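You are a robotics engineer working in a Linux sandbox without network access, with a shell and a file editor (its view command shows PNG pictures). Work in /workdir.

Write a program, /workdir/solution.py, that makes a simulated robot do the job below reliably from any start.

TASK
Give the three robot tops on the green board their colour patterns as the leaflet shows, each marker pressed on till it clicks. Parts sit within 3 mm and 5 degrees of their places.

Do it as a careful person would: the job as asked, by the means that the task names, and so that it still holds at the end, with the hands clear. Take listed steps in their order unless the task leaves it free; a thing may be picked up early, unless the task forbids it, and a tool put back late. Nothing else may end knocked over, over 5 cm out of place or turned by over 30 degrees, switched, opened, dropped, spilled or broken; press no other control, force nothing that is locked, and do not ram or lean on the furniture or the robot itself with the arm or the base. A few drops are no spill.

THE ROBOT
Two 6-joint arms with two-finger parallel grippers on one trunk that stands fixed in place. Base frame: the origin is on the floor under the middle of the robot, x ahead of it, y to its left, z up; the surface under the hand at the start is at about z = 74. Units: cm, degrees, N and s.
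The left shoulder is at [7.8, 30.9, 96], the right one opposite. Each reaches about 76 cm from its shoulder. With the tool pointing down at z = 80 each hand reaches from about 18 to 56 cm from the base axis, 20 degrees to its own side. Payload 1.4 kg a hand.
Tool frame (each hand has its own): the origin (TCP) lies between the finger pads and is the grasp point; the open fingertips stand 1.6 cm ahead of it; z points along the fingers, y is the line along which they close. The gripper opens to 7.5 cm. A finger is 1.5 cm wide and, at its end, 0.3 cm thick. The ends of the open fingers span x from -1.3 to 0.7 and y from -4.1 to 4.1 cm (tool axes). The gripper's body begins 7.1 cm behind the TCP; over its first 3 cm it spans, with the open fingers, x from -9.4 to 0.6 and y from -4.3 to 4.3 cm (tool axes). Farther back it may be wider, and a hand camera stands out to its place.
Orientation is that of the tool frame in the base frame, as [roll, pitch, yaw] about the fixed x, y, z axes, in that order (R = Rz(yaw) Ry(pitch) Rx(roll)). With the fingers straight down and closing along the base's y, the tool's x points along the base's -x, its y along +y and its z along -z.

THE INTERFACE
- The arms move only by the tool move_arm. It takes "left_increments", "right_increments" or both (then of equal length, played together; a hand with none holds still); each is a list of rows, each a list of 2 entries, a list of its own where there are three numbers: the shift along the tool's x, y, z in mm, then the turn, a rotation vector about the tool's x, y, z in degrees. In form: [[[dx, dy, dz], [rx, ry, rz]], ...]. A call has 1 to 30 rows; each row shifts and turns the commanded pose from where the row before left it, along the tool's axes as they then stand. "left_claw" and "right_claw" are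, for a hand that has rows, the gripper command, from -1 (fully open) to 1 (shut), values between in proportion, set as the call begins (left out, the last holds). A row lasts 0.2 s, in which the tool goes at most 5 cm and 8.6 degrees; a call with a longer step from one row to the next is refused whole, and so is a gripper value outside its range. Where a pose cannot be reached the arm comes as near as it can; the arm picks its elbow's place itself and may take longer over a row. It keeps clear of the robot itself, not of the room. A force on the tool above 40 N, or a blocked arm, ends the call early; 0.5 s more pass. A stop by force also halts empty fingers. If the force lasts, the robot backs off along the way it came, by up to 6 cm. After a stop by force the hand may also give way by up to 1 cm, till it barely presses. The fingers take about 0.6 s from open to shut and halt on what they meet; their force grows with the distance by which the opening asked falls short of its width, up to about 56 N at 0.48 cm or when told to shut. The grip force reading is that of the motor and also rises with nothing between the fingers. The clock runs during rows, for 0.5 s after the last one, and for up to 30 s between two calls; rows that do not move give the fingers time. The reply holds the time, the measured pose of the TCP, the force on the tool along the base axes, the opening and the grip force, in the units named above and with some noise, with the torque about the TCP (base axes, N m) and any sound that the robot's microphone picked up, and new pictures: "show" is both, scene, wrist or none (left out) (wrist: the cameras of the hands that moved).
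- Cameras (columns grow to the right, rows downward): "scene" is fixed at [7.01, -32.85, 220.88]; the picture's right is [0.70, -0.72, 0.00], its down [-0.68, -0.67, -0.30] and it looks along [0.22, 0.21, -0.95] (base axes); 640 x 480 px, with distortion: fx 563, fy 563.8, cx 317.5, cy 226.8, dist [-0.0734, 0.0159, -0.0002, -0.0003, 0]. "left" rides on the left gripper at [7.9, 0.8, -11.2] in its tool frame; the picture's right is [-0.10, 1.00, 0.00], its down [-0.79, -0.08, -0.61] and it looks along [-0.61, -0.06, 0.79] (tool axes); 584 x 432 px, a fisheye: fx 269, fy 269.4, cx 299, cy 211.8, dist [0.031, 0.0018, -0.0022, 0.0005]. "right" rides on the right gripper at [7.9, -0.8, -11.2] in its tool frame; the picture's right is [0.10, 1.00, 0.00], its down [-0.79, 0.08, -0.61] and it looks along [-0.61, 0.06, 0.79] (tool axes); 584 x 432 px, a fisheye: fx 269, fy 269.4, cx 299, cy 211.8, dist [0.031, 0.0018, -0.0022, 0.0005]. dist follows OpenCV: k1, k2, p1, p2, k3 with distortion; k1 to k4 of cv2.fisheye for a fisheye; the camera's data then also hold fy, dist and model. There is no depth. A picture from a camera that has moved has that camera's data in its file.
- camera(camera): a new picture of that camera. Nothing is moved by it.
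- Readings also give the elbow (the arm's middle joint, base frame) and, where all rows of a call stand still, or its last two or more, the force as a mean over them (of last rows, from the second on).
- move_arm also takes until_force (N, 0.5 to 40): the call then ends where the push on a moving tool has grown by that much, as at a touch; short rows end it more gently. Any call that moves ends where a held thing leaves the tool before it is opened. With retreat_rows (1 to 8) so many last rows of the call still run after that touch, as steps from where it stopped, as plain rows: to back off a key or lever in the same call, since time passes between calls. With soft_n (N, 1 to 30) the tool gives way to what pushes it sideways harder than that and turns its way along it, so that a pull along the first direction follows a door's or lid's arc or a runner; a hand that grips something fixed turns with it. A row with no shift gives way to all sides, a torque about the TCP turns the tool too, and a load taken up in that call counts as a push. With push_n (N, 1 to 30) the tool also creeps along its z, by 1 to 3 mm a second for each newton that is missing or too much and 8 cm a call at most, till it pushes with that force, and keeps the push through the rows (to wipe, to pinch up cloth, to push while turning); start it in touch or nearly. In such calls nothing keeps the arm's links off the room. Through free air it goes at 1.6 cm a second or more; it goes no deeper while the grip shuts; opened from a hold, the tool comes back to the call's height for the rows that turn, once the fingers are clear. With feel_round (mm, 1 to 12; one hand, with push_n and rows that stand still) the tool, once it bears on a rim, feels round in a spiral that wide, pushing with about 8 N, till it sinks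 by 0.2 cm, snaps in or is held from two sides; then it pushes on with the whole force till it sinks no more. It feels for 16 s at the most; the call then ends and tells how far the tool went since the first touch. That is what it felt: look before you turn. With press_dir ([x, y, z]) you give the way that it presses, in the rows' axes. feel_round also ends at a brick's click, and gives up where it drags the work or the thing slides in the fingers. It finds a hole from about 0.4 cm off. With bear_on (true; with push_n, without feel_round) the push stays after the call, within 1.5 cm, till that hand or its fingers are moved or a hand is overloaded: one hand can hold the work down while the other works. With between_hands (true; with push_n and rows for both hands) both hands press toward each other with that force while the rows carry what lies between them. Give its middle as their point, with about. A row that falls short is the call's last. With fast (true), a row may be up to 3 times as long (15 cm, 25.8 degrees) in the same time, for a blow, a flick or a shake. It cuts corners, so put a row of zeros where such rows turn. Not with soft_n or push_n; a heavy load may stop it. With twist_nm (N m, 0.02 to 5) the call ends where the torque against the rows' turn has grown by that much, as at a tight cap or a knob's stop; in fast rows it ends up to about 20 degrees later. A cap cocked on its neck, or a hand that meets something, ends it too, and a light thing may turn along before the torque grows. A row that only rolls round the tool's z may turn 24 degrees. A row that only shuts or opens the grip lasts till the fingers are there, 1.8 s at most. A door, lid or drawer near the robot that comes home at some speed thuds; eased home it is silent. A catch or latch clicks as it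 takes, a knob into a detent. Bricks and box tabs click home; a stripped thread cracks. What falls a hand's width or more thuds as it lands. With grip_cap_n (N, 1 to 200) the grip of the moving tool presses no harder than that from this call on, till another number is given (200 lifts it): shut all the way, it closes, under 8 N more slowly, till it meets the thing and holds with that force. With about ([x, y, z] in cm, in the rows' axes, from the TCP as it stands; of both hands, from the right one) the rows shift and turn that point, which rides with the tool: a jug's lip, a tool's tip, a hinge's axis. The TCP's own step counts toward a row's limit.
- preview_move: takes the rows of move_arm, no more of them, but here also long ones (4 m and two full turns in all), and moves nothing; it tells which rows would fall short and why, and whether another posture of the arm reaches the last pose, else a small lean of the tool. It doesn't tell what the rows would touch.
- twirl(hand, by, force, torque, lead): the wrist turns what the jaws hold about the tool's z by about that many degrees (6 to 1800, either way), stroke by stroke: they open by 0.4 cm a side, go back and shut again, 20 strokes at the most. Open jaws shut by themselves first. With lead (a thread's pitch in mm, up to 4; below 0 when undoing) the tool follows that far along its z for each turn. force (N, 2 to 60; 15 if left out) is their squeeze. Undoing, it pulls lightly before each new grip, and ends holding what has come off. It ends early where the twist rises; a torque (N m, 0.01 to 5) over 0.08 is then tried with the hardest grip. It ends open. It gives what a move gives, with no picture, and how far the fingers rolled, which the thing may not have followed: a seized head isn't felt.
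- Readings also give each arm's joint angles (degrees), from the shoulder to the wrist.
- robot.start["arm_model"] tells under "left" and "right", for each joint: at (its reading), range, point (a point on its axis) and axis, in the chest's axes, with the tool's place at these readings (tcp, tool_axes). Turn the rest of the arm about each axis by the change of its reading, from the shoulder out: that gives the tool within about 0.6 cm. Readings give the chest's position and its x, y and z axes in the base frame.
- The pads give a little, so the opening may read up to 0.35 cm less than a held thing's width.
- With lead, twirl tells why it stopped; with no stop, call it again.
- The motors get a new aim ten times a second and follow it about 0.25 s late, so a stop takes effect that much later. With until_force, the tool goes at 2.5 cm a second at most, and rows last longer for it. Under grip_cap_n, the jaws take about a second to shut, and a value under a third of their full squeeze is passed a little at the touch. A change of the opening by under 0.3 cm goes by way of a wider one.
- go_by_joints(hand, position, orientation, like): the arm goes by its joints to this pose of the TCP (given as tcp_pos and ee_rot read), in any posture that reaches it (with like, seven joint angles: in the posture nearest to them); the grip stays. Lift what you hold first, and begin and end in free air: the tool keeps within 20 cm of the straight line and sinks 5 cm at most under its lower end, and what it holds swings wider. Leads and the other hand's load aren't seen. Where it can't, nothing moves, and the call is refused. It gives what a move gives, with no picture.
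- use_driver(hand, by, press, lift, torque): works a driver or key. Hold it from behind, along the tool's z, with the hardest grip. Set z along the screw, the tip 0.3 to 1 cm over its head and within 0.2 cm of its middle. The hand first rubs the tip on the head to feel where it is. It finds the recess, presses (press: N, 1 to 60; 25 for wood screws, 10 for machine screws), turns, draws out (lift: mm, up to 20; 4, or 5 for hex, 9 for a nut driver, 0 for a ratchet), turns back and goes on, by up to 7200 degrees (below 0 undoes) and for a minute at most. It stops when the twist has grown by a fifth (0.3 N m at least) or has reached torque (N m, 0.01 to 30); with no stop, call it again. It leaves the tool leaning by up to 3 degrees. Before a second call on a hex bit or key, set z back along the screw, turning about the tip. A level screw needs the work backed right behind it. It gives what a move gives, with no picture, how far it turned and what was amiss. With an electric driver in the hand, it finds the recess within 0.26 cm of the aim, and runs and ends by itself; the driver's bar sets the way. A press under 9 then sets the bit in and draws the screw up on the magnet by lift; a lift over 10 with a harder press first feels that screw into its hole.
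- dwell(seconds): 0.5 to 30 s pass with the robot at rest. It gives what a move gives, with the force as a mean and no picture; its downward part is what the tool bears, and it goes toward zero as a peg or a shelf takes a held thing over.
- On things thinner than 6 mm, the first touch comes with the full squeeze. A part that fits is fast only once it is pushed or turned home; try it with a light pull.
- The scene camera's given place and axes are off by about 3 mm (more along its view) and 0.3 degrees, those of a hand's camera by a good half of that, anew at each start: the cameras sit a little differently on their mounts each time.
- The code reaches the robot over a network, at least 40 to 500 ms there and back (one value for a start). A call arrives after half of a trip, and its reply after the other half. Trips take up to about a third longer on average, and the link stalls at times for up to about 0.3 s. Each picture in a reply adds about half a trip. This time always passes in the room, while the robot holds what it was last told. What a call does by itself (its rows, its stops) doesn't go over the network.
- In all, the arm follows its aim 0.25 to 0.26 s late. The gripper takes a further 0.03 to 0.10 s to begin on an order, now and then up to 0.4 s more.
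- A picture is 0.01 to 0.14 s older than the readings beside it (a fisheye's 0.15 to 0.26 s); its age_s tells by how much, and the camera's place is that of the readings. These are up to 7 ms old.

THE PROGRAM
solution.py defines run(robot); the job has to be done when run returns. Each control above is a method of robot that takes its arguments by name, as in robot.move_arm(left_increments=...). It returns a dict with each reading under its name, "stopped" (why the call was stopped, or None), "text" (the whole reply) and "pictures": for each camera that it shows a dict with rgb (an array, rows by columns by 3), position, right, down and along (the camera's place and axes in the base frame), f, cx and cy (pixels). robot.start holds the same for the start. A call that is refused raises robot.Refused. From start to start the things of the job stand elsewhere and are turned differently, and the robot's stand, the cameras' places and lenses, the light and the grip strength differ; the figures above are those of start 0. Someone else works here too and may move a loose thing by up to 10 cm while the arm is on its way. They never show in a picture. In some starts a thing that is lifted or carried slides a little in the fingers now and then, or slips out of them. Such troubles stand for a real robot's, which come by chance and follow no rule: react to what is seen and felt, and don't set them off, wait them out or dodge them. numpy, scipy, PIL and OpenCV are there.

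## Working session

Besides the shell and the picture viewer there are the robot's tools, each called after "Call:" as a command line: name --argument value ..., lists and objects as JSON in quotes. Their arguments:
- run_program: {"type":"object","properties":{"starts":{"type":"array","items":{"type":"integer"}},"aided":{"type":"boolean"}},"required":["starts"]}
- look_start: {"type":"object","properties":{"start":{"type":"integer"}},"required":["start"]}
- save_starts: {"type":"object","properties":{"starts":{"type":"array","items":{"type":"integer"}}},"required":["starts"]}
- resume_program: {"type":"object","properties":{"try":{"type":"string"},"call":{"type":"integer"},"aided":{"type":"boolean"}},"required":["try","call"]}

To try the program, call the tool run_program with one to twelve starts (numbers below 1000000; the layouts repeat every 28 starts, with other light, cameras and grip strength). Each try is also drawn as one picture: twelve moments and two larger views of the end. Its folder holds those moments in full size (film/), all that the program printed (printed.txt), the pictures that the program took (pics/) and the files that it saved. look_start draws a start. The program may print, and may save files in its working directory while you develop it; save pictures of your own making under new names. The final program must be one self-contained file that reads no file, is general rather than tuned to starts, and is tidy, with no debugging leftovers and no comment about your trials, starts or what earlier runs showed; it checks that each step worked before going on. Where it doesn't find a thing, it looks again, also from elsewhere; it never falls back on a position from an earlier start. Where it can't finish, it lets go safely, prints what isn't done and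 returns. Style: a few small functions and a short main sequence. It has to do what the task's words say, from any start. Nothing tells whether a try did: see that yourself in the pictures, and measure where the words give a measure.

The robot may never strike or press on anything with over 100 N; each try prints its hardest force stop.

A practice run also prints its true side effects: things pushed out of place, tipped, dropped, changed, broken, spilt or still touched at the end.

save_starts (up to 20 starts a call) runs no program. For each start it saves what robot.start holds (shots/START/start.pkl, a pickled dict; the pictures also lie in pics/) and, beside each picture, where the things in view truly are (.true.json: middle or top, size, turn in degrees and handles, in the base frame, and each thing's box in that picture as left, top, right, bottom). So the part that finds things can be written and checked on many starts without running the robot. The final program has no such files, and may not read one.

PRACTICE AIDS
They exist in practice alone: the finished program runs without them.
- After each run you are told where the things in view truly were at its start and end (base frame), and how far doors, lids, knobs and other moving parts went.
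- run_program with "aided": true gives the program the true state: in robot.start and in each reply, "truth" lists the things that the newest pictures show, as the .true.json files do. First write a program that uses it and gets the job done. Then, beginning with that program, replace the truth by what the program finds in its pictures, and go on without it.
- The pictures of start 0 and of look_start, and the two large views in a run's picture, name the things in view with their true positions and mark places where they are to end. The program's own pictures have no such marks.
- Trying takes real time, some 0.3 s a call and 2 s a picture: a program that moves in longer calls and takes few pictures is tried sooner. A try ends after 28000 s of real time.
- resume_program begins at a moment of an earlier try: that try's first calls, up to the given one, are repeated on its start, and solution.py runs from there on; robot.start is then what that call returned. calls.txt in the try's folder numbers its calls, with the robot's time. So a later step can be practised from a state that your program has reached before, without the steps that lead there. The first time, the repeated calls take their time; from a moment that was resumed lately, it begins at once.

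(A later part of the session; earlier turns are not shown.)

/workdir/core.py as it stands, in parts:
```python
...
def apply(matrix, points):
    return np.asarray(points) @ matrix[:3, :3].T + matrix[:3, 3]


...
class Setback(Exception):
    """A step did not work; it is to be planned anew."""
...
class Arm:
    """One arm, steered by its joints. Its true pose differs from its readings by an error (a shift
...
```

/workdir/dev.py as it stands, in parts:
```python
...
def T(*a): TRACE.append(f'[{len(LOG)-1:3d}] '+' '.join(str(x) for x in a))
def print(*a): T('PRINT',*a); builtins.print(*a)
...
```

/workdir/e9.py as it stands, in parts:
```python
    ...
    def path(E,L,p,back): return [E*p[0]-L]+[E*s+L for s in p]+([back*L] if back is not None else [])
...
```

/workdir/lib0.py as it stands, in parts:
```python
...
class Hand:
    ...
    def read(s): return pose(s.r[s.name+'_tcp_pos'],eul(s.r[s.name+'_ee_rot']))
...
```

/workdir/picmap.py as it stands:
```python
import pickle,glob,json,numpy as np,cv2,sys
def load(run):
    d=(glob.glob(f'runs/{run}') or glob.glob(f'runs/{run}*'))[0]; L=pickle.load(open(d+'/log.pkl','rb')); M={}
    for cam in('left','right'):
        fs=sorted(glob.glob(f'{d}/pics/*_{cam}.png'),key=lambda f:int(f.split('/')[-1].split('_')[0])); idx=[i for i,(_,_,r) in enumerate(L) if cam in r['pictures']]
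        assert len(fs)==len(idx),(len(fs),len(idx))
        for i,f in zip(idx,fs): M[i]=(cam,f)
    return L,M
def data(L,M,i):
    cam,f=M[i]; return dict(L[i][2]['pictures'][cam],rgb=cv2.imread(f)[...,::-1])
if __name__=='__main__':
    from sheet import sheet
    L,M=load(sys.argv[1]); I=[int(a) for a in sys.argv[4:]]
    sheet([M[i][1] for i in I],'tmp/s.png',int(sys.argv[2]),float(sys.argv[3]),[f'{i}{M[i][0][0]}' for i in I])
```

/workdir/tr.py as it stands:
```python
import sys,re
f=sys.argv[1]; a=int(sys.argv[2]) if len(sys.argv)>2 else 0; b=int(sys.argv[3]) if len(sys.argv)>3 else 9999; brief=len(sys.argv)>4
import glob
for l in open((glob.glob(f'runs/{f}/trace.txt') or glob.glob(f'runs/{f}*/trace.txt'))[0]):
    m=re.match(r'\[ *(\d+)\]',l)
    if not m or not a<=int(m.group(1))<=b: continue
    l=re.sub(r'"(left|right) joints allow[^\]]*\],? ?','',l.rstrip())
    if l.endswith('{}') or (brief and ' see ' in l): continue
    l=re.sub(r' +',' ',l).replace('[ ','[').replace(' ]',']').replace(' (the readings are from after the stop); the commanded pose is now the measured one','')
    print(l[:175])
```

```bash
cd /workdir && python tr.py 020_start38 98 118; python picmap.py 020_start38 3 0.7 108 111 2>&1 | tail -1
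```

```text
[98] !! {'heard': 'snap'}
[98] see r fix 12 shown 2 jump 0.13 w 4.85 held [0.12 0.18 1.14] t 11.9 sc 1.000 off [0. 0. 0.] F [-3.82, -2.23, 2.91] true [49.8, -9.0, 76.4] 0
[98] let_go
[101] see r fix 15 shown 4 jump 0.16 w 6.45
[101] pick right pink [62.46 -4.23 74.49] tilt 40 t=268.8
[103] appr free z 77.49 miss [0.11 0.03 -0.09] F [-7.5, -4.5, 1.25]
[103] see r fix 5 shown 2 jump 0.26 w 5.83 m [62.44 -4.26 74.49] e 0.19 off [-0.02 -0.15 2.9] F [-7.5, -4.5, 1.25] true [62.2, -3.5, 74.5] 0
[104] appr free z 76.09 miss [0.06 0.12 0.21] F [-5.19, -3.27, 1.83]
[105] appr TOUCH z 73.69 miss [-0.17 -0.09 0.2] F [-9.62, -5.9, 3.19]
[106] appr TOUCH z 73.09 miss [-0.01 0.11 0.78] F [-11.76, -6.37, 4.87]
[106] ground -0.32
[107] appr free z 74.17 miss [-0.12 -0.01 -0.09] F [-7.12, -4.25, 1.78]
[108] see r fix 3 shown 1 jump 0.07 w 3.88 held [-1.11 0.09 2.53] t 53.3 sc 1.000 off [64.15 -3.98 74.33] F [-9.38, -5.49, 2.07] true [62.2, -3.3, 74.5] 0
[108] set_down
[110] appr free z 78.00 miss [-0.11 -0.24 -0.14] F [-3.09, -3.27, 1.02]
[110] see r fix 10 shown 2 jump 0.29 w 3.88 held [0.46 0.19 1.63] t 56.2 sc 1.000 off [34.1 -7.02 78.07] F [-3.09, -3.27, 1.02] true [34.2, -6.2, 78.4] 10
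[111] appr TOUCH z 75.28 miss [-0.07 -0.14 -0.03] F [-2.35, -2.55, 1.58]
[111] let_go
[114] see r fix 12 shown 3 jump 0.04 w 5.33
[114] pick right pink [35.71 -5.74 74.51] tilt 25 t=315.9
[116] appr free z 77.51 miss [-0.08 -0.02 -0.05] F [-3.24, -3.05, 1.44]
[116] see r fix 8 shown 1 jump 0.05 w 5.71 m [35.68 -5.72 74.51] e 0.14 off [-0.07 -0.05 2.99] F [-3.24, -3.05, 1.44] true [35.5, -5.1, 74.5] 0
[117] appr free z 76.11 miss [-0. -0.02 0.06] F [-3.14, -3.19, 1.22]
[118] appr TOUCH z 73.71 miss [-0.15 -0.07 0.34] F [-4.58, -3.79, 5.42]
KeyError: 111
```

```bash
cd /workdir && cat > x5.py <<'E'

# ---- injected drops (development only)
_play=Arm.play
INJ={'n':0,'rng':None,'arm':None}
def play(self,path,opening=None,rest=0,look=False):
    if INJ['rng'] is None: INJ['rng']=np.random.default_rng(int(abs(self.robot.start['left_tcp_pos'][0]*1000+self.robot.start['right_tcp_pos'][1]*77)))
    if self.held and len(path)>7 and opening is None:
        INJ['n']+=1
        if INJ['n']%3==2 and INJ['n']<21:
            k=int(INJ['rng'].integers(2,len(path)+1))
            _play(self,path[:k]); z=apply(self.tool,self.held.centre)
            _play(self,path[k:k+1] or path[-1:],opening=6.5); _play(self,[],rest=1); _play(self,[],opening=0,rest=3)
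            T('DROP at',z,k,len(path)); self.command=self.reading
            raise Setback('the held thing left the tool')
    return _play(self,path,opening,rest,look)
Arm.play=play
E
cat core.py dev.py x5.py > solution.py && python -c "import solution" && echo ok
```

```text
ok
```

Call:
run_program --starts '[0,3,5,7,9,11,16,21]' --aided true

```text
start 0: the program ran to its end; ended at 1798 s after 602 calls; force stops 0; side effects: none; picture: runs/024_start0/film.png
truly, at the start (base frame, cm): team marker middle [53.2, -42.1, 74.5], turned -161.0 degrees; number marker middle [56.9, 24.0, 74.5], turned -93.0 degrees; number marker middle [37.5, -26.9, 74.5], turned 98.0 degrees; number marker middle [59.7, 32.0, 74.5], turned 24.0 degrees; number marker middle [45.4, -41.8, 74.5], turned -48.0 degrees; team marker middle [35.6, -8.8, 74.5], turned -75.0 degrees; number marker middle [32.1, 5.9, 74.5], turned -42.0 degrees; number marker middle [37.5, -43.5, 74.5], turned 116.0 degrees; number marker middle [62.6, 7.8, 74.5], turned -57.0 degrees; number marker middle [39.2, 33.2, 74.5], turned -177.0 degrees; team marker middle [34.2, 16.6, 74.5], turned 41.0 degrees; number marker middle [36.8, -19.5, 74.5], turned -27.0 degrees; number marker middle [32.1, -57.7, 74.5], turned 1.0 degrees; number marker middle [47.2, 22.2, 74.5], turned -76.0 degrees; number marker middle [66.0, -39.0, 74.5], turned 48.0 degrees
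truly, at the end (base frame, cm): team marker middle [35.3, -29.0, 74.5], turned -130.0 degrees; number marker middle [55.3, 5.8, 76.4], turned -112.0 degrees; number marker middle [46.3, -14.5, 76.4], turned 123.0 degrees; number marker middle [55.3, 12.8, 76.4], turned 23.0 degrees; number marker middle [55.3, -30.8, 76.4], turned -34.0 degrees; team marker middle [49.8, -9.0, 76.4], turned -86.0 degrees; number marker middle [55.3, -12.5, 76.4], turned -87.0 degrees; number marker middle [46.3, -21.8, 76.4], turned 151.0 degrees; number marker middle [55.3, -5.5, 76.4], turned -91.0 degrees; number marker middle [46.3, 3.8, 76.4], turned 111.0 degrees; team marker middle [49.8, 9.3, 76.4], turned 42.0 degrees; number marker middle [46.3, -3.5, 76.4], turned 7.0 degrees; number marker middle [46.3, -32.8, 76.4], turned 45.0 degrees; number marker middle [46.3, 14.8, 76.4], turned 7.0 degrees; number marker middle [55.3, -23.8, 76.4], turned 63.0 degrees
Setback: the held thing left the tool.
Setback: the marker is not between the fingers.
Setback: the held thing left the tool.
Setback: the marker is not between the fingers.
Setback: the left arm fell short.
Setback: the held thing left the tool.
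Setback: the marker is not between the fingers.
Setback: the held thing left the tool.
Setback: the marker is not between the fingers.
Setback: the held thing left the tool.
Setback: the marker is not between the fingers.
Setback: the held thing left the tool.
Setback: the marker is not between the fingers.
Setback: the hole was not found at the centre of the right top.
Setback: the held thing left the tool.
Setback: the marker is not between the fingers.
Setback: the hole was not found at the centre of the right top.
Setback: the hole was not found at the centre of the right top.
Setback: the hole was not found at the centre of the right top.
Setback: the hole was not found at the centre of the right top.
Not done: the blue marker at the centre of the right top.
{'search': 8, 'pick': 29, 'fit': 26, 'press': 54, 'let_go': 22, 'set_down': 16} real 2720 pics 166

start 3: the program ran to its end; ended at 3147 s after 844 calls; force stops 0; side effects: none; picture: runs/024_start3/film.png
truly, at the start (base frame, cm): team marker middle [43.7, -55.8, 74.5], turned -159.0 degrees; number marker middle [41.2, 17.5, 74.5], turned 51.0 degrees; number marker middle [63.9, -60.0, 74.5], turned 102.0 degrees; number marker middle [56.6, 18.9, 74.5], turned 153.0 degrees; number marker middle [60.7, -44.4, 74.5], turned 56.0 degrees; team marker middle [31.7, 20.9, 74.5], turned 146.0 degrees; number marker middle [50.2, 30.7, 74.5], turned 121.0 degrees; number marker middle [37.2, -23.8, 74.5], turned 100.0 degrees; number marker middle [48.7, 22.5, 74.5], turned 116.0 degrees; team marker middle [65.2, 25.9, 74.5], turned -35.0 degrees; number marker middle [45.5, -44.6, 74.5], turned 77.0 degrees; number marker middle [29.7, -33.1, 74.5], turned -12.0 degrees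; number marker middle [33.0, -8.8, 74.5], turned -74.0 degrees; number marker middle [53.3, -47.9, 74.5], turned 11.0 degrees; leaflet middle [73.3, -14.7, 87.3], turned -79.0 degrees
truly, at the end (base frame, cm): team marker middle [49.8, -32.3, 76.4], turned -128.0 degrees; number marker middle [55.3, 0.8, 76.4], turned 80.0 degrees; number marker middle [63.9, -60.0, 74.5], turned 102.0 degrees; number marker middle [46.3, -1.2, 76.4], turned 91.0 degrees; number marker middle [55.3, -35.8, 76.4], turned 87.0 degrees; team marker middle [49.8, -14.0, 76.4], turned 106.0 degrees; number marker middle [52.5, 21.1, 74.5], turned -110.0 degrees; number marker middle [46.3, -19.5, 76.4], turned 135.0 degrees; number marker middle [46.3, 9.8, 76.4], turned 119.0 degrees; number marker middle [48.5, 22.6, 74.5], turned 116.0 degrees; team marker middle [49.8, 4.3, 76.4], turned -61.0 degrees; number marker middle [46.3, -26.8, 76.4], turned 142.0 degrees; number marker middle [55.3, -28.8, 76.4], turned 17.0 degrees; number marker middle [55.3, -10.5, 76.4], turned -91.0 degrees; number marker middle [46.3, -37.8, 76.4], turned 41.0 degrees
 is not where it was.
Setback: a green marker is not where it was.
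Setback: a green marker is not where it was.
Setback: a green marker is not where it was.
Setback: a green marker is not where it was.
Setback: a green marker is not where it was.
Setback: a green marker is not where it was.
Setback: a green marker is not where it was.
Setback: the held thing left the tool.
Setback: the marker is not between the fingers.
Setback: the held thing left the tool.
Setback: the marker is not between the fingers.
Setback: a green marker is not where it was.
Setback: a green marker is not where it was.
Setback: a green marker is not where it was.
Setback: a green marker is not where it was.
Setback: a green marker is not where it was.
Setback: a green marker is not where it was.
Setback: a green marker is not where it was.
Setback: a green marker is not where it was.
Setback: a green marker is not where it was.
Setback: the held thing left the tool.
Setback: the marker is not between the fingers.
Setback: a green marker is not where it was.
Setback: a green marker is not where it was.
Setback: a green marker is not where it was.
Setback: a green marker is not where it was.
Setback: a green marker is not where it was.
Setback: a green marker is not where it was.
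Setback: a green marker is not where it was.
Setback: a green marker is not where it was.
Setback: a green marker is not where it was.
Setback: a green marker is not where it was.
Setback: a green marker is not where it was.
Setback: a green marker is not where it was.
Setback: a green marker is not where it was.
Setback: a green marker is not where it was.
Setback: a green marker is not where it was.
Setback: a green marker is not where it was.
Setback: a green marker is not where it was.
Setback: the held thing left the tool.
Setback: the marker is not between the fingers.
Setback: a green marker is not where it was.
Setback: a green marker is not where it was.
Setback: a green marker is not where it was.
Setback: a green marker is not where it was.
Setback: a green marker is not where it was.
Setback: a green marker is not where it was.
Setback: a green marker is not where it was.
Setback: a green marker is not where it was.
Not done: the green marker at the far left of the left top.
Not done: the green marker at the far right of the middle top.
Not done: the green marker at the near left of the middle top.
{'search': 59, 'pick': 70, 'fit': 17, 'press': 14, 'let_go': 15, 'set_down': 8} real 4025 pics 450

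start 5: the program ran to its end; ended at 3355 s after 1017 calls; force stops 0; side effects: none; picture: runs/024_start5/film.png
truly, at the start (base frame, cm): team marker middle [29.9, -2.2, 74.5], turned 163.0 degrees; number marker middle [44.2, 51.0, 74.5], turned -131.0 degrees; number marker middle [37.4, -47.3, 74.5], turned 103.0 degrees; number marker middle [37.7, 41.2, 74.5], turned 27.0 degrees; number marker middle [52.8, -32.0, 74.5], turned -167.0 degrees; team marker middle [35.3, -11.3, 74.5], turned -23.0 degrees; number marker middle [35.1, 19.2, 74.5], turned -105.0 degrees; number marker middle [71.0, -27.8, 74.5], turned -138.0 degrees; number marker middle [49.5, 38.8, 74.5], turned -164.0 degrees; number marker middle [62.7, 21.0, 74.5], turned -119.0 degrees; team marker middle [38.2, 31.4, 74.5], turned 124.0 degrees; number marker middle [35.7, -36.4, 74.5], turned 74.0 degrees; number marker middle [29.3, -21.9, 74.5], turned 111.0 degrees; number marker middle [28.1, 16.1, 74.5], turned -55.0 degrees; number marker middle [63.2, -34.2, 74.5], turned -153.0 degrees
truly, at the end (base frame, cm): team marker middle [49.8, -17.3, 76.4], turned 129.0 degrees; number marker middle [55.3, 15.8, 76.4], turned -176.0 degrees; number marker middle [46.3, -11.8, 76.4], turned 125.0 degrees; number marker middle [55.3, 22.8, 76.4], turned 1.0 degrees; number marker middle [52.8, -32.0, 74.5], turned -167.0 degrees; team marker middle [49.8, 1.0, 76.4], turned -19.0 degrees; number marker middle [55.3, -2.5, 76.4], turned -145.0 degrees; number marker middle [46.3, 6.5, 76.4], turned -68.0 degrees; number marker middle [46.3, 24.8, 76.4], turned 177.0 degrees; number marker middle [46.3, 13.8, 76.4], turned -111.0 degrees; team marker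 middle [49.8, 19.3, 76.4], turned 128.0 degrees; number marker middle [46.3, -4.5, 76.4], turned 40.0 degrees; number marker middle [41.9, -31.9, 74.5], turned -19.0 degrees; number marker middle [55.3, 4.5, 76.4], turned 13.0 degrees; number marker middle [63.2, -34.2, 74.5], turned -153.0 degrees
Setback: the held thing left the tool.
Setback: the marker is not between the fingers.
Setback: the held thing left the tool.
Setback: the marker is not between the fingers.
Setback: the held thing left the tool.
Setback: the marker is not between the fingers.
Setback: the held thing left the tool.
Setback: the marker is not between the fingers.
Setback: the held thing left the tool.
Setback: the marker is not between the fingers.
Setback: the held thing left the tool.
Setback: the marker is not between the fingers.
Setback: the hole was not found at the far left of the right top.
Setback: the held thing left the tool.
Setback: the marker is not between the fingers.
Setback: a pink marker is not where it was.
Setback: a pink marker is not where it was.
Setback: a pink marker lies elsewhere than planned.
Setback: a pink marker is not where it was.
Setback: the hole was not found at the far left of the right top.
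Setback: the hole was not found at the far right of the right top.
Setback: the hole was not found at the far right of the right top.
Setback: the hole was not found at the far right of the right top.
Setback: the hole was not found at the far right of the right top.
Setback: the hole was not found at the far right of the right top.
Setback: the hole was not found at the far right of the right top.
Setback: the hole was not found at the far right of the right top.
Setback: the hole was not found at the near right of the right top.
Setback: the hole was not found at the near right of the right top.
Setback: the hole was not found at the near right of the right top.
Setback: the hole was not found at the near right of the right top.
Setback: the hole was not found at the near right of the right top.
Setback: the hole was not found at the near right of the right top.
Setback: the hole was not found at the near right of the right top.
Not done: the pink marker at the far left of the right top.
Not done: the pink marker at the far right of the right top.
Not done: the pink marker at the near right of the right top.
{'pick': 41, 'fit': 33, 'press': 140, 'let_go': 30, 'set_down': 27, 'search': 10} real 4974 pics 308

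start 7: the program ran to its end; ended at 2133 s after 668 calls; force stops 1, the hardest at 40 N; side effects: none; picture: runs/024_start7/film.png
truly, at the start (base frame, cm): team marker middle [30.1, -37.3, 74.5], turned -160.0 degrees; number marker middle [35.7, 33.7, 74.5], turned -40.0 degrees; number marker middle [42.8, -36.7, 74.5], turned -19.0 degrees; number marker middle [52.4, 25.0, 74.5], turned 138.0 degrees; number marker middle [57.9, -38.7, 74.5], turned -66.0 degrees; team marker middle [25.0, -7.7, 74.5], turned 81.0 degrees; number marker middle [21.2, 19.5, 74.5], turned -6.0 degrees; number marker middle [52.7, -23.2, 74.5], turned -63.0 degrees; number marker middle [24.8, 3.3, 74.5], turned -125.0 degrees; number marker middle [21.4, 10.4, 74.5], turned -148.0 degrees; team marker middle [21.5, 28.9, 74.5], turned -156.0 degrees; number marker middle [53.4, -11.5, 74.5], turned -172.0 degrees; number marker middle [26.5, -46.0, 74.5], turned 139.0 degrees; number marker middle [24.6, 37.1, 74.5], turned 133.0 degrees; number marker middle [51.5, -47.8, 74.5], turned 34.0 degrees; leaflet middle [69.8, -8.7, 87.3], turned -99.0 degrees
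truly, at the end (base frame, cm): team marker middle [39.8, -22.3, 76.4], turned -120.0 degrees; number marker middle [40.6, 9.9, 76.9], turned 114.0 degrees; number marker middle [36.3, -16.8, 76.4], turned -14.0 degrees; number marker middle [45.3, 17.8, 76.4], turned -125.0 degrees; number marker middle [45.3, -18.8, 76.4], turned -9.0 degrees; team marker middle [39.8, -4.0, 76.4], turned 48.0 degrees; number marker middle [36.3, 8.8, 76.4], turned 43.0 degrees; number marker middle [36.3, -9.5, 76.4], turned -36.0 degrees; number marker middle [45.3, -0.5, 76.4], turned -159.0 degrees; number marker middle [45.3, -7.5, 76.4], turned 174.0 degrees; team marker middle [39.8, 14.3, 76.4], turned -178.0 degrees; number marker middle [36.3, 1.5, 76.4], turned -126.0 degrees; number marker middle [45.3, -25.8, 76.4], turned -145.0 degrees; number marker middle [45.3, 10.8, 76.4], turned 82.0 degrees; number marker middle [36.3, -27.8, 76.4], turned 91.0 degrees
Setback: the held thing left the tool.
Setback: the marker is not between the fingers.
Setback: a green marker is not where it was.
Setback: a green marker lies elsewhere than planned.
Setback: stopped in row 6 (left hand): the force on the tool passed its limit at 40 N (the readings are from after the stop); the commanded pose is now the measured one.
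Setback: the held thing left the tool.
Setback: the marker is not between the fingers.
Setback: the held thing left the tool.
Setback: the marker is not between the fingers.
Setback: the hole was not found at the near left of the left top.
Setback: the hole was not found at the near left of the left top.
Setback: the held thing left the tool.
Setback: the marker is not between the fingers.
Setback: the hole was not found at the near left of the left top.
Setback: the hole was not found at the near left of the left top.
Setback: the held thing left the tool.
Setback: the marker is not between the fingers.
Setback: the held thing left the tool.
Setback: the marker is not between the fingers.
Setback: the held thing left the tool.
Setback: the marker is not between the fingers.
Setback: a pink marker is not where it was.
Setback: a pink marker is not where it was.
Not done: the pink marker at the near left of the left top.
{'pick': 31, 'fit': 25, 'press': 47, 'let_go': 19, 'set_down': 12, 'search': 17} real 3096 pics 244

start 9: the program ran to its end; ended at 1742 s after 580 calls; force stops 0; side effects: none; picture: runs/024_start9/film.png
truly, at the start (base frame, cm): team marker middle [31.1, -20.9, 74.5], turned -136.0 degrees; number marker middle [54.6, 35.2, 74.5], turned 158.0 degrees; number marker middle [55.7, -40.2, 74.5], turned -98.0 degrees; number marker middle [57.0, 11.8, 74.5], turned -127.0 degrees; number marker middle [58.0, -20.8, 74.5], turned 154.0 degrees; team marker middle [29.9, -0.1, 74.5], turned -9.0 degrees; number marker middle [25.8, 16.0, 74.5], turned 126.0 degrees; number marker middle [46.3, -32.2, 74.5], turned -105.0 degrees; number marker middle [47.2, 31.4, 74.5], turned -115.0 degrees; number marker middle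 [24.9, 7.0, 74.5], turned 78.0 degrees; team marker middle [26.4, 36.1, 74.5], turned 121.0 degrees; number marker middle [28.7, -9.1, 74.5], turned -96.0 degrees; number marker middle [36.2, -42.2, 74.5], turned 58.0 degrees; number marker middle [35.2, 32.8, 74.5], turned 109.0 degrees; number marker middle [27.5, -31.6, 74.5], turned -146.0 degrees
truly, at the end (base frame, cm): team marker middle [44.8, -17.3, 76.4], turned -137.0 degrees; number marker middle [50.3, 15.8, 76.4], turned 104.0 degrees; number marker middle [55.7, -40.2, 74.5], turned -98.0 degrees; number marker middle [41.3, 13.8, 76.4], turned -122.0 degrees; number marker middle [50.3, -13.8, 76.4], turned 164.0 degrees; team marker middle [30.3, 0.9, 74.5], turned -150.0 degrees; number marker middle [50.3, 22.8, 76.4], turned 176.0 degrees; number marker middle [41.3, -11.8, 76.4], turned -105.0 degrees; number marker middle [50.3, 4.5, 76.4], turned 172.0 degrees; number marker middle [41.3, 6.5, 76.4], turned -92.0 degrees; team marker middle [44.8, 19.3, 76.4], turned 49.0 degrees; number marker middle [41.3, -4.5, 76.4], turned -81.0 degrees; number marker middle [41.3, -22.8, 76.4], turned 91.0 degrees; number marker middle [41.3, 24.8, 76.4], turned 55.0 degrees; number marker middle [50.3, -20.8, 76.4], turned -170.0 degrees
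Setback: the held thing left the tool.
Setback: the marker is not between the fingers.
Setback: the held thing left the tool.
Setback: the marker is not between the fingers.
Setback: the held thing left the tool.
Setback: the marker is not between the fingers.
Setback: the hole was not found at the centre of the middle top.
Setback: the hole was not found at the centre of the middle top.
Setback: the hole was not found at the centre of the middle top.
Setback: the held thing left the tool.
Setback: the marker is not between the fingers.
Setback: the hole was not found at the centre of the middle top.
Setback: a pink marker lies elsewhere than planned.
Setback: the held thing left the tool.
Setback: the marker is not between the fingers.
Setback: a green marker lies elsewhere than planned.
Setback: the held thing left the tool.
Setback: the marker is not between the fingers.
Setback: a green marker is not where it was.
Setback: a green marker is not where it was.
Setback: a green marker is not where it was.
Setback: a green marker is not where it was.
Setback: a green marker is not where it was.
Setback: a green marker is not where it was.
Setback: a green marker is not where it was.
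Setback: no click was heard at the near left of the middle top.
Setback: the held thing left the tool.
Setback: the marker is not between the fingers.
Not done: the yellow marker at the centre of the middle top.
Not done: the green marker at the far right of the middle top.
{'pick': 37, 'fit': 25, 'press': 49, 'let_go': 21, 'set_down': 14, 'search': 14} real 2588 pics 173

start 11: the program ran to its end; ended at 1466 s after 470 calls; force stops 0; side effects: none; picture: runs/024_start11/film.png
truly, at the start (base frame, cm): team marker middle [26.2, 0.3, 74.5], turned -148.0 degrees; number marker middle [59.4, 28.3, 74.5], turned -3.0 degrees; number marker middle [28.5, -24.8, 74.5], turned 52.0 degrees; number marker middle [48.6, 46.6, 74.5], turned 64.0 degrees; number marker middle [25.0, -32.8, 74.5], turned 77.0 degrees; team marker middle [29.7, 33.2, 74.5], turned 118.0 degrees; number marker middle [26.0, 8.5, 74.5], turned -99.0 degrees; number marker middle [47.7, -36.3, 74.5], turned -102.0 degrees; number marker middle [40.5, 40.3, 74.5], turned -12.0 degrees; number marker middle [28.8, 17.1, 74.5], turned -134.0 degrees; team marker middle [62.7, 52.2, 74.5], turned 94.0 degrees; number marker middle [31.1, 23.9, 74.5], turned -8.0 degrees; number marker middle [45.0, -25.7, 74.5], turned -40.0 degrees; number marker middle [33.6, 46.4, 74.5], turned 92.0 degrees; number marker middle [53.4, -26.9, 74.5], turned 23.0 degrees
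truly, at the end (base frame, cm): team marker middle [44.8, -12.3, 76.4], turned 170.0 degrees; number marker middle [50.3, -8.8, 76.4], turned -167.0 degrees; number marker middle [41.3, 0.5, 76.4], turned 80.0 degrees; number marker middle [50.3, 27.8, 76.4], turned 50.0 degrees; number marker middle [25.0, -32.8, 74.5], turned 77.0 degrees; team marker middle [44.8, 6.0, 76.4], turned 80.0 degrees; number marker middle [41.3, 11.5, 76.4], turned -60.0 degrees; number marker middle [41.3, -6.8, 76.4], turned -101.0 degrees; number marker middle [41.3, 29.8, 76.4], turned -35.0 degrees; number marker middle [50.3, 2.5, 76.4], turned -62.0 degrees; team marker middle [44.8, 24.3, 76.4], turned 64.0 degrees; number marker middle [41.3, 18.8, 76.4], turned 29.0 degrees; number marker middle [50.3, -15.8, 76.4], turned -78.0 degrees; number marker middle [50.3, 20.8, 76.4], turned 49.0 degrees; number marker middle [41.3, -17.8, 76.4], turned 9.0 degrees
Setback: the held thing left the tool.
Setback: the marker is not between the fingers.
Setback: the held thing left the tool.
Setback: the marker is not between the fingers.
Setback: the held thing left the tool.
Setback: the marker is not between the fingers.
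Setback: the held thing left the tool.
Setback: the marker is not between the fingers.
Setback: a pink marker lies elsewhere than planned.
Setback: the marker is not between the fingers.
Setback: a pink marker lies elsewhere than planned.
Setback: the held thing left the tool.
Setback: the marker is not between the fingers.
Setback: stopped in row 5 (left hand): the held thing left the tool; the commanded pose is now the measured one.
Setback: the marker is not between the fingers.
Setback: the held thing left the tool.
Setback: the marker is not between the fingers.
Setback: the held thing left the tool.
Setback: the marker is not between the fingers.
Setback: a green marker is not where it was.
Setback: a green marker lies elsewhere than planned.
Not done: the pink marker at the far left of the middle top.
{'pick': 31, 'fit': 20, 'press': 18, 'let_go': 18, 'set_down': 13, 'search': 10} real 2077 pics 144

start 16: the program ran to its end; ended at 1643 s after 499 calls; force stops 0; side effects: none; picture: runs/024_start16/film.png
truly, at the start (base frame, cm): team marker middle [30.9, -26.5, 74.5], turned -107.0 degrees; number marker middle [39.5, 29.9, 74.5], turned 178.0 degrees; number marker middle [60.6, -39.9, 74.5], turned 107.0 degrees; number marker middle [51.7, 19.5, 74.5], turned 140.0 degrees; number marker middle [37.1, -47.9, 74.5], turned 132.0 degrees; team marker middle [31.4, -1.1, 74.5], turned 50.0 degrees; number marker middle [28.9, 11.4, 74.5], turned 103.0 degrees; number marker middle [55.3, -49.0, 74.5], turned -84.0 degrees; number marker middle [32.2, 23.9, 74.5], turned 45.0 degrees; number marker middle [26.6, -10.2, 74.5], turned -13.0 degrees; team marker middle [40.3, 20.4, 74.5], turned 147.0 degrees; number marker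 middle [35.2, -55.8, 74.5], turned 162.0 degrees; number marker middle [28.3, -56.9, 74.5], turned -67.0 degrees; number marker middle [59.2, 3.8, 74.5], turned 61.0 degrees
truly, at the end (base frame, cm): team marker middle [44.8, -32.3, 76.4], turned -138.0 degrees; number marker middle [50.3, 0.8, 76.4], turned 144.0 degrees; number marker middle [50.3, -17.5, 76.4], turned 103.0 degrees; number marker middle [50.3, 7.8, 76.4], turned 136.0 degrees; number marker middle [50.3, -28.8, 76.4], turned 154.0 degrees; team marker middle [44.8, -14.0, 76.4], turned 55.0 degrees; number marker middle [41.3, -1.2, 76.4], turned 81.0 degrees; number marker middle [41.3, -8.5, 76.4], turned -51.0 degrees; number marker middle [41.3, 9.8, 76.4], turned 18.0 degrees; number marker middle [41.3, -19.5, 76.4], turned -46.0 degrees; team marker middle [44.8, 4.3, 76.4], turned 129.0 degrees; number marker middle [41.3, -26.8, 76.4], turned -172.0 degrees; number marker middle [50.3, -35.8, 76.4], turned -25.0 degrees; number marker middle [50.3, -10.5, 76.4], turned 54.0 degrees; number marker middle [41.3, -37.8, 76.4], turned -166.0 degrees
Setback: the held thing left the tool.
Setback: the marker is not between the fingers.
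Setback: a green marker lies elsewhere than planned.
Setback: the held thing left the tool.
Setback: the marker is not between the fingers.
Setback: the held thing left the tool.
Setback: the marker is not between the fingers.
Setback: the held thing left the tool.
Setback: the marker is not between the fingers.
Setback: there is no room to grip a green marker.
Setback: there is no room to grip a green marker.
Setback: the held thing left the tool.
Setback: the marker is not between the fingers.
Setback: the held thing left the tool.
Setback: the marker is not between the fingers.
Setback: the marker is not between the fingers.
Setback: the held thing left the tool.
Setback: the marker is not between the fingers.
Setback: no pink marker is found.
Setback: no pink marker is found.
Setback: no pink marker is found.
Setback: no pink marker is found.
Setback: no pink marker is found.
Setback: no pink marker is found.
{'search': 18, 'pick': 28, 'fit': 22, 'press': 15, 'let_go': 19, 'set_down': 11, 'draw_near': 2} real 2524 pics 191

start 21: the program ran to its end; ended at 3348 s after 1096 calls; force stops 0; side effects: none; picture: runs/024_start21/film.png
truly, at the start (base frame, cm): team marker middle [28.6, -21.6, 74.5], turned 123.0 degrees; number marker middle [44.8, 27.9, 74.5], turned 132.0 degrees; number marker middle [27.7, -41.8, 74.5], turned 79.0 degrees; number marker middle [60.1, 40.7, 74.5], turned -175.0 degrees; number marker middle [57.1, -16.8, 74.5], turned 172.0 degrees; team marker middle [30.7, -13.1, 74.5], turned -106.0 degrees; number marker middle [28.1, 14.1, 74.5], turned 91.0 degrees; number marker middle [50.3, -34.0, 74.5], turned -136.0 degrees; number marker middle [24.7, 20.5, 74.5], turned 74.0 degrees; number marker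 middle [25.3, -3.2, 74.5], turned -69.0 degrees; team marker middle [32.6, 28.1, 74.5], turned -2.0 degrees; number marker middle [23.0, -12.9, 74.5], turned 65.0 degrees; number marker middle [26.5, -31.6, 74.5], turned 145.0 degrees; number marker middle [29.5, 3.8, 74.5], turned 87.0 degrees; number marker middle [48.0, -45.1, 74.5], turned -13.0 degrees; leaflet middle [74.4, -2.4, 87.3], turned -97.0 degrees
truly, at the end (base frame, cm): team marker middle [44.8, -22.3, 76.4], turned 104.0 degrees; number marker middle [50.3, 10.8, 76.4], turned 162.0 degrees; number marker middle [27.7, -41.8, 74.5], turned 79.0 degrees; number marker middle [50.3, 17.8, 76.4], turned 148.0 degrees; number marker middle [50.3, -18.8, 76.4], turned -177.0 degrees; team marker middle [44.8, -4.0, 76.4], turned -96.0 degrees; number marker middle [30.2, -16.1, 74.5], turned -118.0 degrees; number marker middle [50.3, -34.0, 74.5], turned -136.0 degrees; number marker middle [41.3, 19.8, 76.4], turned 123.0 degrees; number marker middle [50.3, -7.5, 76.4], turned -142.0 degrees; team marker middle [44.8, 14.3, 76.4], turned -20.0 degrees; number marker middle [41.3, -16.8, 76.4], turned -9.0 degrees; number marker middle [50.3, -25.8, 76.4], turned -164.0 degrees; number marker middle [50.3, -0.5, 76.4], turned 66.0 degrees; number marker middle [41.3, -27.8, 76.4], turned 21.0 degrees
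Setback: the held thing left the tool.
Setback: the marker is not between the fingers.
Setback: the held thing left the tool.
Setback: the marker is not between the fingers.
Setback: the held thing left the tool.
Setback: the marker is not between the fingers.
Setback: a green marker lies elsewhere than planned.
Setback: the held thing left the tool.
Setback: the marker is not between the fingers.
Setback: the hole was not found at the near right of the left top.
Setback: the hole was not found at the near right of the left top.
Setback: the hole was not found at the near right of the left top.
Setback: the held thing left the tool.
Setback: the marker is not between the fingers.
Setback: a green marker lies elsewhere than planned.
Setback: the held thing left the tool.
Setback: the marker is not between the fingers.
Setback: the hole was not found at the far right of the middle top.
Setback: the held thing left the tool.
Setback: the marker is not between the fingers.
Setback: the hole was not found at the near left of the middle top.
Setback: the hole was not found at the near left of the middle top.
Setback: the hole was not found at the near left of the middle top.
Setback: the hole was not found at the near left of the middle top.
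Setback: the hole was not found at the near left of the middle top.
Setback: the hole was not found at the near left of the middle top.
Setback: the hole was not found at the near left of the middle top.
Setback: the hole was not found at the near right of the middle top.
Setback: the hole was not found at the near right of the middle top.
Setback: the hole was not found at the near right of the middle top.
Setback: the hole was not found at the near right of the middle top.
Setback: the hole was not found at the near right of the middle top.
Setback: the hole was not found at the near right of the middle top.
Setback: the hole was not found at the near right of the middle top.
Setback: the hole was not found at the near left of the right top.
Not done: the green marker at the near right of the left top.
Not done: the green marker at the near left of the middle top.
Not done: the green marker at the near right of the middle top.
{'pick': 41, 'fit': 37, 'press': 165, 'let_go': 32, 'set_down': 28, 'search': 7} real 5180 pics 334
```

```bash
cd /workdir && cat > an46.py <<'E'
import re,glob,sys,pickle,numpy as np
for d in sorted(sum([glob.glob(f'runs/{p}_*') for p in sys.argv[1:]],[])):
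    L=pickle.load(open(d+'/log.pkl','rb')); print(d)
    tr=open(d+'/trace.txt').read()
    def marks(i): return [t for t in L[i][2].get('truth') or [] if 'marker' in t['name']]
    for m in re.finditer(r'\[ *(\d+)\] DROP at \[([^\]]*)\] (\d+) (\d+)',tr):
        i=int(m.group(1)); p=np.array(m.group(2).split(),float)
        before=[np.array(t['centre']) for j in range(0,i+1) for t in marks(j)]
        new=[]
        for j in range(i+1,min(i+14,len(L))):
            for t in marks(j):
                c=np.array(t['centre'])
                if min(np.linalg.norm(b-c) for b in before)>0.25 and not any(np.linalg.norm(c-n[0])<0.3 for n in new): new.append((c,t['tilt'],j))
            if new: break
        print('  ',i,p.round(0),m.group(3)+'/'+m.group(4),[(list(c),t) for c,t,j in new])
E
python an46.py 024 | sed 's/np.float64//g; s/[()]//g'
```

```text
runs/024_start0
   38 [42. 32. 81.] 4/11 []
   88 [47. 18. 81.] 9/12 [[46.2, 14.8, 80.7], 24]
   151 [36. -8. 80.] 4/8 [[36.2, -9.0, 74.5], 0]
   195 [35. 17. 81.] 3/13 [[54.8, -6.1, 81.1], 0]
   243 [ 42. -12.  81.] 8/13 [[41.0, -13.4, 75.8], 1]
   305 [ 49. -26.  81.] 9/9 [[34.9, -25.4, 80.1], 173]
   362 [ 35. -28.  81.] 7/8 [[49.9, -27.7, 81.2], 178]
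runs/024_start11
   33 [49. 47. 80.] 3/10 []
   85 [41. 35. 80.] 6/8 [[41.3, 30.2, 81.2], 1]
   150 [51. 16. 81.] 9/12 []
   184 [50. 16. 80.] 12/15 []
   226 [50. 13. 80.] 13/15 []
   263 [52. 16. 78.] 2/12 []
   297 [49.  4. 81.] 11/12 [[49.1, 4.7, 76.4], 0]
runs/024_start16
   36 [51. 14. 81.] 5/8 []
   97 [33. 24. 81.] 3/8 [[41.5, 9.7, 81.2], 1]
   144 [32. -0. 78.] 2/12 [[31.7, -1.4, 74.5], 0]
   191 [ 36. -10.  81.] 7/12 [[49.5, -17.3, 81.2], 1]
   249 [31. -9. 80.] 4/10 [[41.6, -19.7, 81.3], 0]
   294 [ 51. -23.  80.] 7/9 [[52.5, -21.0, 76.1], 10]
   331 [ 42. -16.  81.] 9/14 []
runs/024_start21
   33 [53. 30. 80.] 10/14 [[49.9, 18.1, 80.8], 1]
   81 [25. 20. 81.] 4/13 [[41.6, 19.7, 81.7], 1]
   112 [42.  8. 81.] 13/13 []
   142 [31. 11. 78.] 2/9 [[41.2, 8.3, 80.7], 180]
   269 [36. 10. 80.] 5/9 []
   330 [31. 12. 80.] 3/12 [[49.5, -8.4, 80.3], 178]
   394 [34. -3. 81.] 6/12 [[30.5, -2.3, 74.5], 0]
runs/024_start3
   34 [54. 15. 81.] 9/12 []
   251 [62. 17. 79.] 2/14 []
   308 [45.  2. 80.] 12/18 []
   474 [ 48. -21.  81.] 6/9 [[34.8, -22.5, 80.1], 1]
   699 [ 59. -44.  80.] 4/8 [[54.9, -35.1, 80.7], 1]
runs/024_start5
   31 [48. 34. 81.] 7/11 [[55.9, 22.7, 81.3], 2]
   93 [58. 21. 80.] 5/11 []
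   147 [51.  6. 81.] 11/13 []
   211 [ 61. -28.  80.] 7/17 [[61.7, -28.3, 74.5], 0]
   240 [ 43. -28.  81.] 7/15 [[42.6, -29.3, 74.5], 1]
   284 [ 56. -14.  81.] 13/13 [[52.8, -10.1, 76.5], 179]
   344 [ 51. -14.  81.] 3/9 []
runs/024_start7
   36 [46. 21. 81.] 8/9 []
   100 [34. 36. 81.] 9/21 [[45.6, 10.9, 80.9], 1]
   138 [37. 23. 81.] 8/9 [[36.1, 20.1, 81.2], 180]
   237 [40. 27. 81.] 5/9 [[36.3, 19.9, 81.0], 179]
   343 [40. 29. 78.] 2/9 []
   392 [41. 10. 81.] 11/16 []
   441 [24. 10. 80.] 5/27 []
runs/024_start9
   31 [30. 15. 80.] 6/13 [[50.4, 23.0, 81.3], 2]
   76 [38. 30. 81.] 6/11 [[40.9, 25.0, 81.0], 0]
   124 [45.  1. 81.] 8/8 [[30.2, 1.3, 79.4], 179]
   274 [33.  0. 81.] 4/9 [[44.8, 1.5, 81.1], 179]
   348 [48. -0. 81.] 11/12 []
   378 [38.  4. 81.] 6/11 []
   466 [34.  8. 81.] 5/8 [[32.4, 8.1, 74.5], 0]
```

```bash
cd /workdir && grep -n "left the tool; the" runs/024_start11/trace.txt | cut -c1-60
```

```text
263:[242]    !! {'stopped': 'stopped in row 5 (left hand): t
264:[242] PRINT Setback: stopped in row 5 (left hand): the h
```

```bash
cd /workdir && python tr.py 024_start11 226 250
```

```text
[226] DROP at [49.64 12.87 80.47] 13 15
[226] PRINT Setback: the held thing left the tool.
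[226] set_down
[228] appr free z 78.00 miss [0.67 -0.28 0.98] F [-3.62, 4.02, 0.74]
[228] PRINT Setback: the marker is not between the fingers.
[228] search {'green': 0, 'pink': 1, 'blue': 0, 'yellow': 0}
[230] see r fix 21 shown 8 jump 0.58 w 0.49
[231] see r fix 19 shown 4 jump 0.64 w 0.49
[232] see r fix 12 shown 3 jump 0.69 w 0.49
[233] see r fix 17 shown 7 jump 0.70 w 0.49
[235] see l fix 19 shown 9 jump 0.48 w 0.59
[235] pick left pink [50.47 14.1 75.55] tilt 12 t=737.0
[237] appr free z 78.55 miss [0.36 -0.09 0.64] F [-6.98, 2.04, 0.49]
[237] see l fix 14 shown 2 jump 0.41 w 5.73 m [49.92 14.11 76.18] e 0.33 off [0.57 0.05 3.19] F [-6.98, 2.04, 0.49] true [49.9, 14.1, 76.2] 13
[238] appr free z 77.78 miss [-0.12 0.07 0.28] F [-6.55, 1.73, 1.11]
[239] appr free z 77.78 miss [-0.15 0.09 -0.07] F [-6.99, 1.84, 1.09]
[240] appr TOUCH z 75.38 miss [0.24 -0. 0.88] F [-8.23, 2.8, 4.56]
[240] ground 0.38
[241] appr free z 76.56 miss [0.26 0.07 0.02] F [-6.8, 1.63, 0.97]
[242] !! {'stopped': 'stopped in row 5 (left hand): the held thing left the tool; the commanded pose is now the measured one'}
[242] PRINT Setback: stopped in row 5 (left hand): the held thing left the tool; the commanded pose is now the measured one.
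[242] set_down
[244] appr free z 78.00 miss [-0.05 -0.04 -0.07] F [-7.23, -2.1, 0.63]
[244] PRINT Setback: the marker is not between the fingers.
[244] search {'green': 0, 'pink': 1, 'blue': 0, 'yellow': 0}
[246] see r fix 19 shown 8 jump 0.58 w 0.49
[247] see r fix 20 shown 6 jump 0.78 w 0.49
[248] see r fix 12 shown 3 jump 0.76 w 0.49
[249] see r fix 15 shown 6 jump 0.58 w 0.49
```

```bash
cd /workdir && python tr.py 024_start21 136 175 | head -60
```

```text
[136] appr TOUCH z 73.70 miss [-0.11 0.15 0.39] F [-3.77, 2.91, 5.61]
[136] ground -0.11
[137] appr free z 74.39 miss [-0.04 -0.02 0.02] F [-3.56, 1.95, 1.89]
[138] fit near right of the left top [41.42 8.35 76.4]
[142] DROP at [30.82 11.27 77.61] 2 9
[142] PRINT Setback: the held thing left the tool.
[142] set_down
[144] appr free z 78.00 miss [0.5 -0.42 0.71] F [-3.84, 1.77, 0.95]
[144] PRINT Setback: the marker is not between the fingers.
[144] search {'green': 1, 'pink': 0, 'blue': 0, 'yellow': 0}
[146] see r fix 22 shown 10 jump 0.14 w 0.59
[146] pick right green [30.23 11.63 74.49] tilt 20 t=453.3
[148] appr free z 77.49 miss [0.01 -0.03 0.04] F [-3.33, -5.71, 1.06]
[148] see r fix 7 shown 2 jump 1.03 w 5.85 m [30.21 11.59 74.5] e 0.15 off [-0.05 -0.96 2.62] F [-3.33, -5.71, 1.06] true [30.1, 12.1, 74.5] 180
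[149] appr free z 76.10 miss [0.11 0.05 0.08] F [-3.04, -5.25, 1.7]
[150] appr TOUCH z 73.70 miss [-0.02 0.01 0.68] F [-4.09, -7.11, 5.48]
[150] ground 0.18
[151] appr free z 74.68 miss [0.02 -0.01 -0.09] F [-2.85, -4.98, 1.66]
[152] fit near right of the left top [41.42 8.35 76.4]
[154] appr free z 78.60 miss [-0.01 0.12 -0.06] F [-5.83, -6.27, 0.4]
[154] see r fix 6 shown 0 jump 0.72 w 3.8 held [0.24 -0.05 1.67] t 19.9 sc 1.000 off [-0.21 -0.49 1.79] F [-5.83, -6.27, 0.4] true [41.1, 8.4, 78.2] 179
[155] appr free z 77.70 miss [-0.03 -0.11 -0.08] F [-5.22, -6.11, 0.5]
[156] appr TOUCH z 76.70 miss [-0.06 -0.03 0.29] F [-4.86, -6.1, 1.47]
[156] press
[157] see r fix 6 shown 0 jump 0.08 w 3.8 held [0.28 -0.05 1.58] t 19.9 sc 1.000 off [-0.13 -0.09 0.68] F [-0.64, -1.5, 4.17] true [41.2, 8.8, 77.0] 180
[158] appr free z 77.70 miss [-0.02 -0.04 -0.05] F [-4.81, -5.4, 0.85]
[159] appr TOUCH z 76.70 miss [0.11 0.16 0.39] F [-5.29, -6.14, 1.64]
[159] press
[160] see r fix 6 shown 0 jump 0.04 w 3.8 held [0.26 -0.05 1.62] t 19.9 sc 1.004 off [0.08 0.14 0.7] F [-3.07, -3.62, 4.41] true [41.5, 9.0, 77.0] 180
[161] appr free z 77.70 miss [-0.05 -0.01 -0.01] F [-5.15, -6.01, 0.78]
[162] appr TOUCH z 76.70 miss [-0.04 0.07 0.4] F [-4.93, -5.62, 1.93]
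[162] press
[163] see r fix 6 shown 0 jump 0.03 w 3.8 held [0.22 -0.05 1.69] t 19.9 sc 1.008 off [-0.08 -0.03 0.63] F [-2.34, -2.93, 4.08] true [41.2, 8.8, 77.0] 180
[164] appr free z 77.70 miss [0.04 -0.02 0.03] F [-5.51, -6.22, 0.62]
[165] appr TOUCH z 76.70 miss [0.08 0.17 0.38] F [-5.5, -6.34, 1.75]
[165] press
[166] see r fix 5 shown 0 jump 0.06 w 3.8 held [0.22 -0.05 1.69] t 19.9 sc 1.009 off [0.01 0.08 0.67] F [-4.21, -4.4, 4.45] true [41.3, 8.9, 77.0] 180
[167] appr free z 77.70 miss [-0.03 0.03 -0.02] F [-5.34, -5.89, 0.53]
[168] appr TOUCH z 76.70 miss [0.2 0.29 0.4] F [-4.36, -5.26, 1.9]
[168] press
[169] see r fix 5 shown 0 jump 0.04 w 3.8 held [0.18 -0.05 1.75] t 19.9 sc 1.012 off [0.14 0.19 0.64] F [-2.36, -2.84, 4.57] true [41.4, 9.0, 77.0] 179
[170] appr free z 77.70 miss [-0.12 -0.05 -0.08] F [-4.86, -5.92, 0.34]
[171] appr free z 77.70 miss [-0. -0.01 0.03] F [-4.73, -5.44, 0.68]
[172] appr TOUCH z 76.70 miss [0.12 0.21 0.42] F [-4.03, -4.93, 1.85]
[172] press
[173] see r fix 6 shown 0 jump 0.07 w 3.8 held [0.2 -0.05 1.72] t 19.9 sc 1.013 off [-0.03 -0.23 0.6] F [-4.0, -4.33, 3.78] true [41.3, 8.6, 77.0] 179
[174] appr free z 77.70 miss [0.06 0.11 0.14] F [-5.15, -5.9, 0.5]
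[175] appr TOUCH z 76.70 miss [0.22 0.16 0.4] F [-5.44, -6.3, 1.85]
[175] press
```

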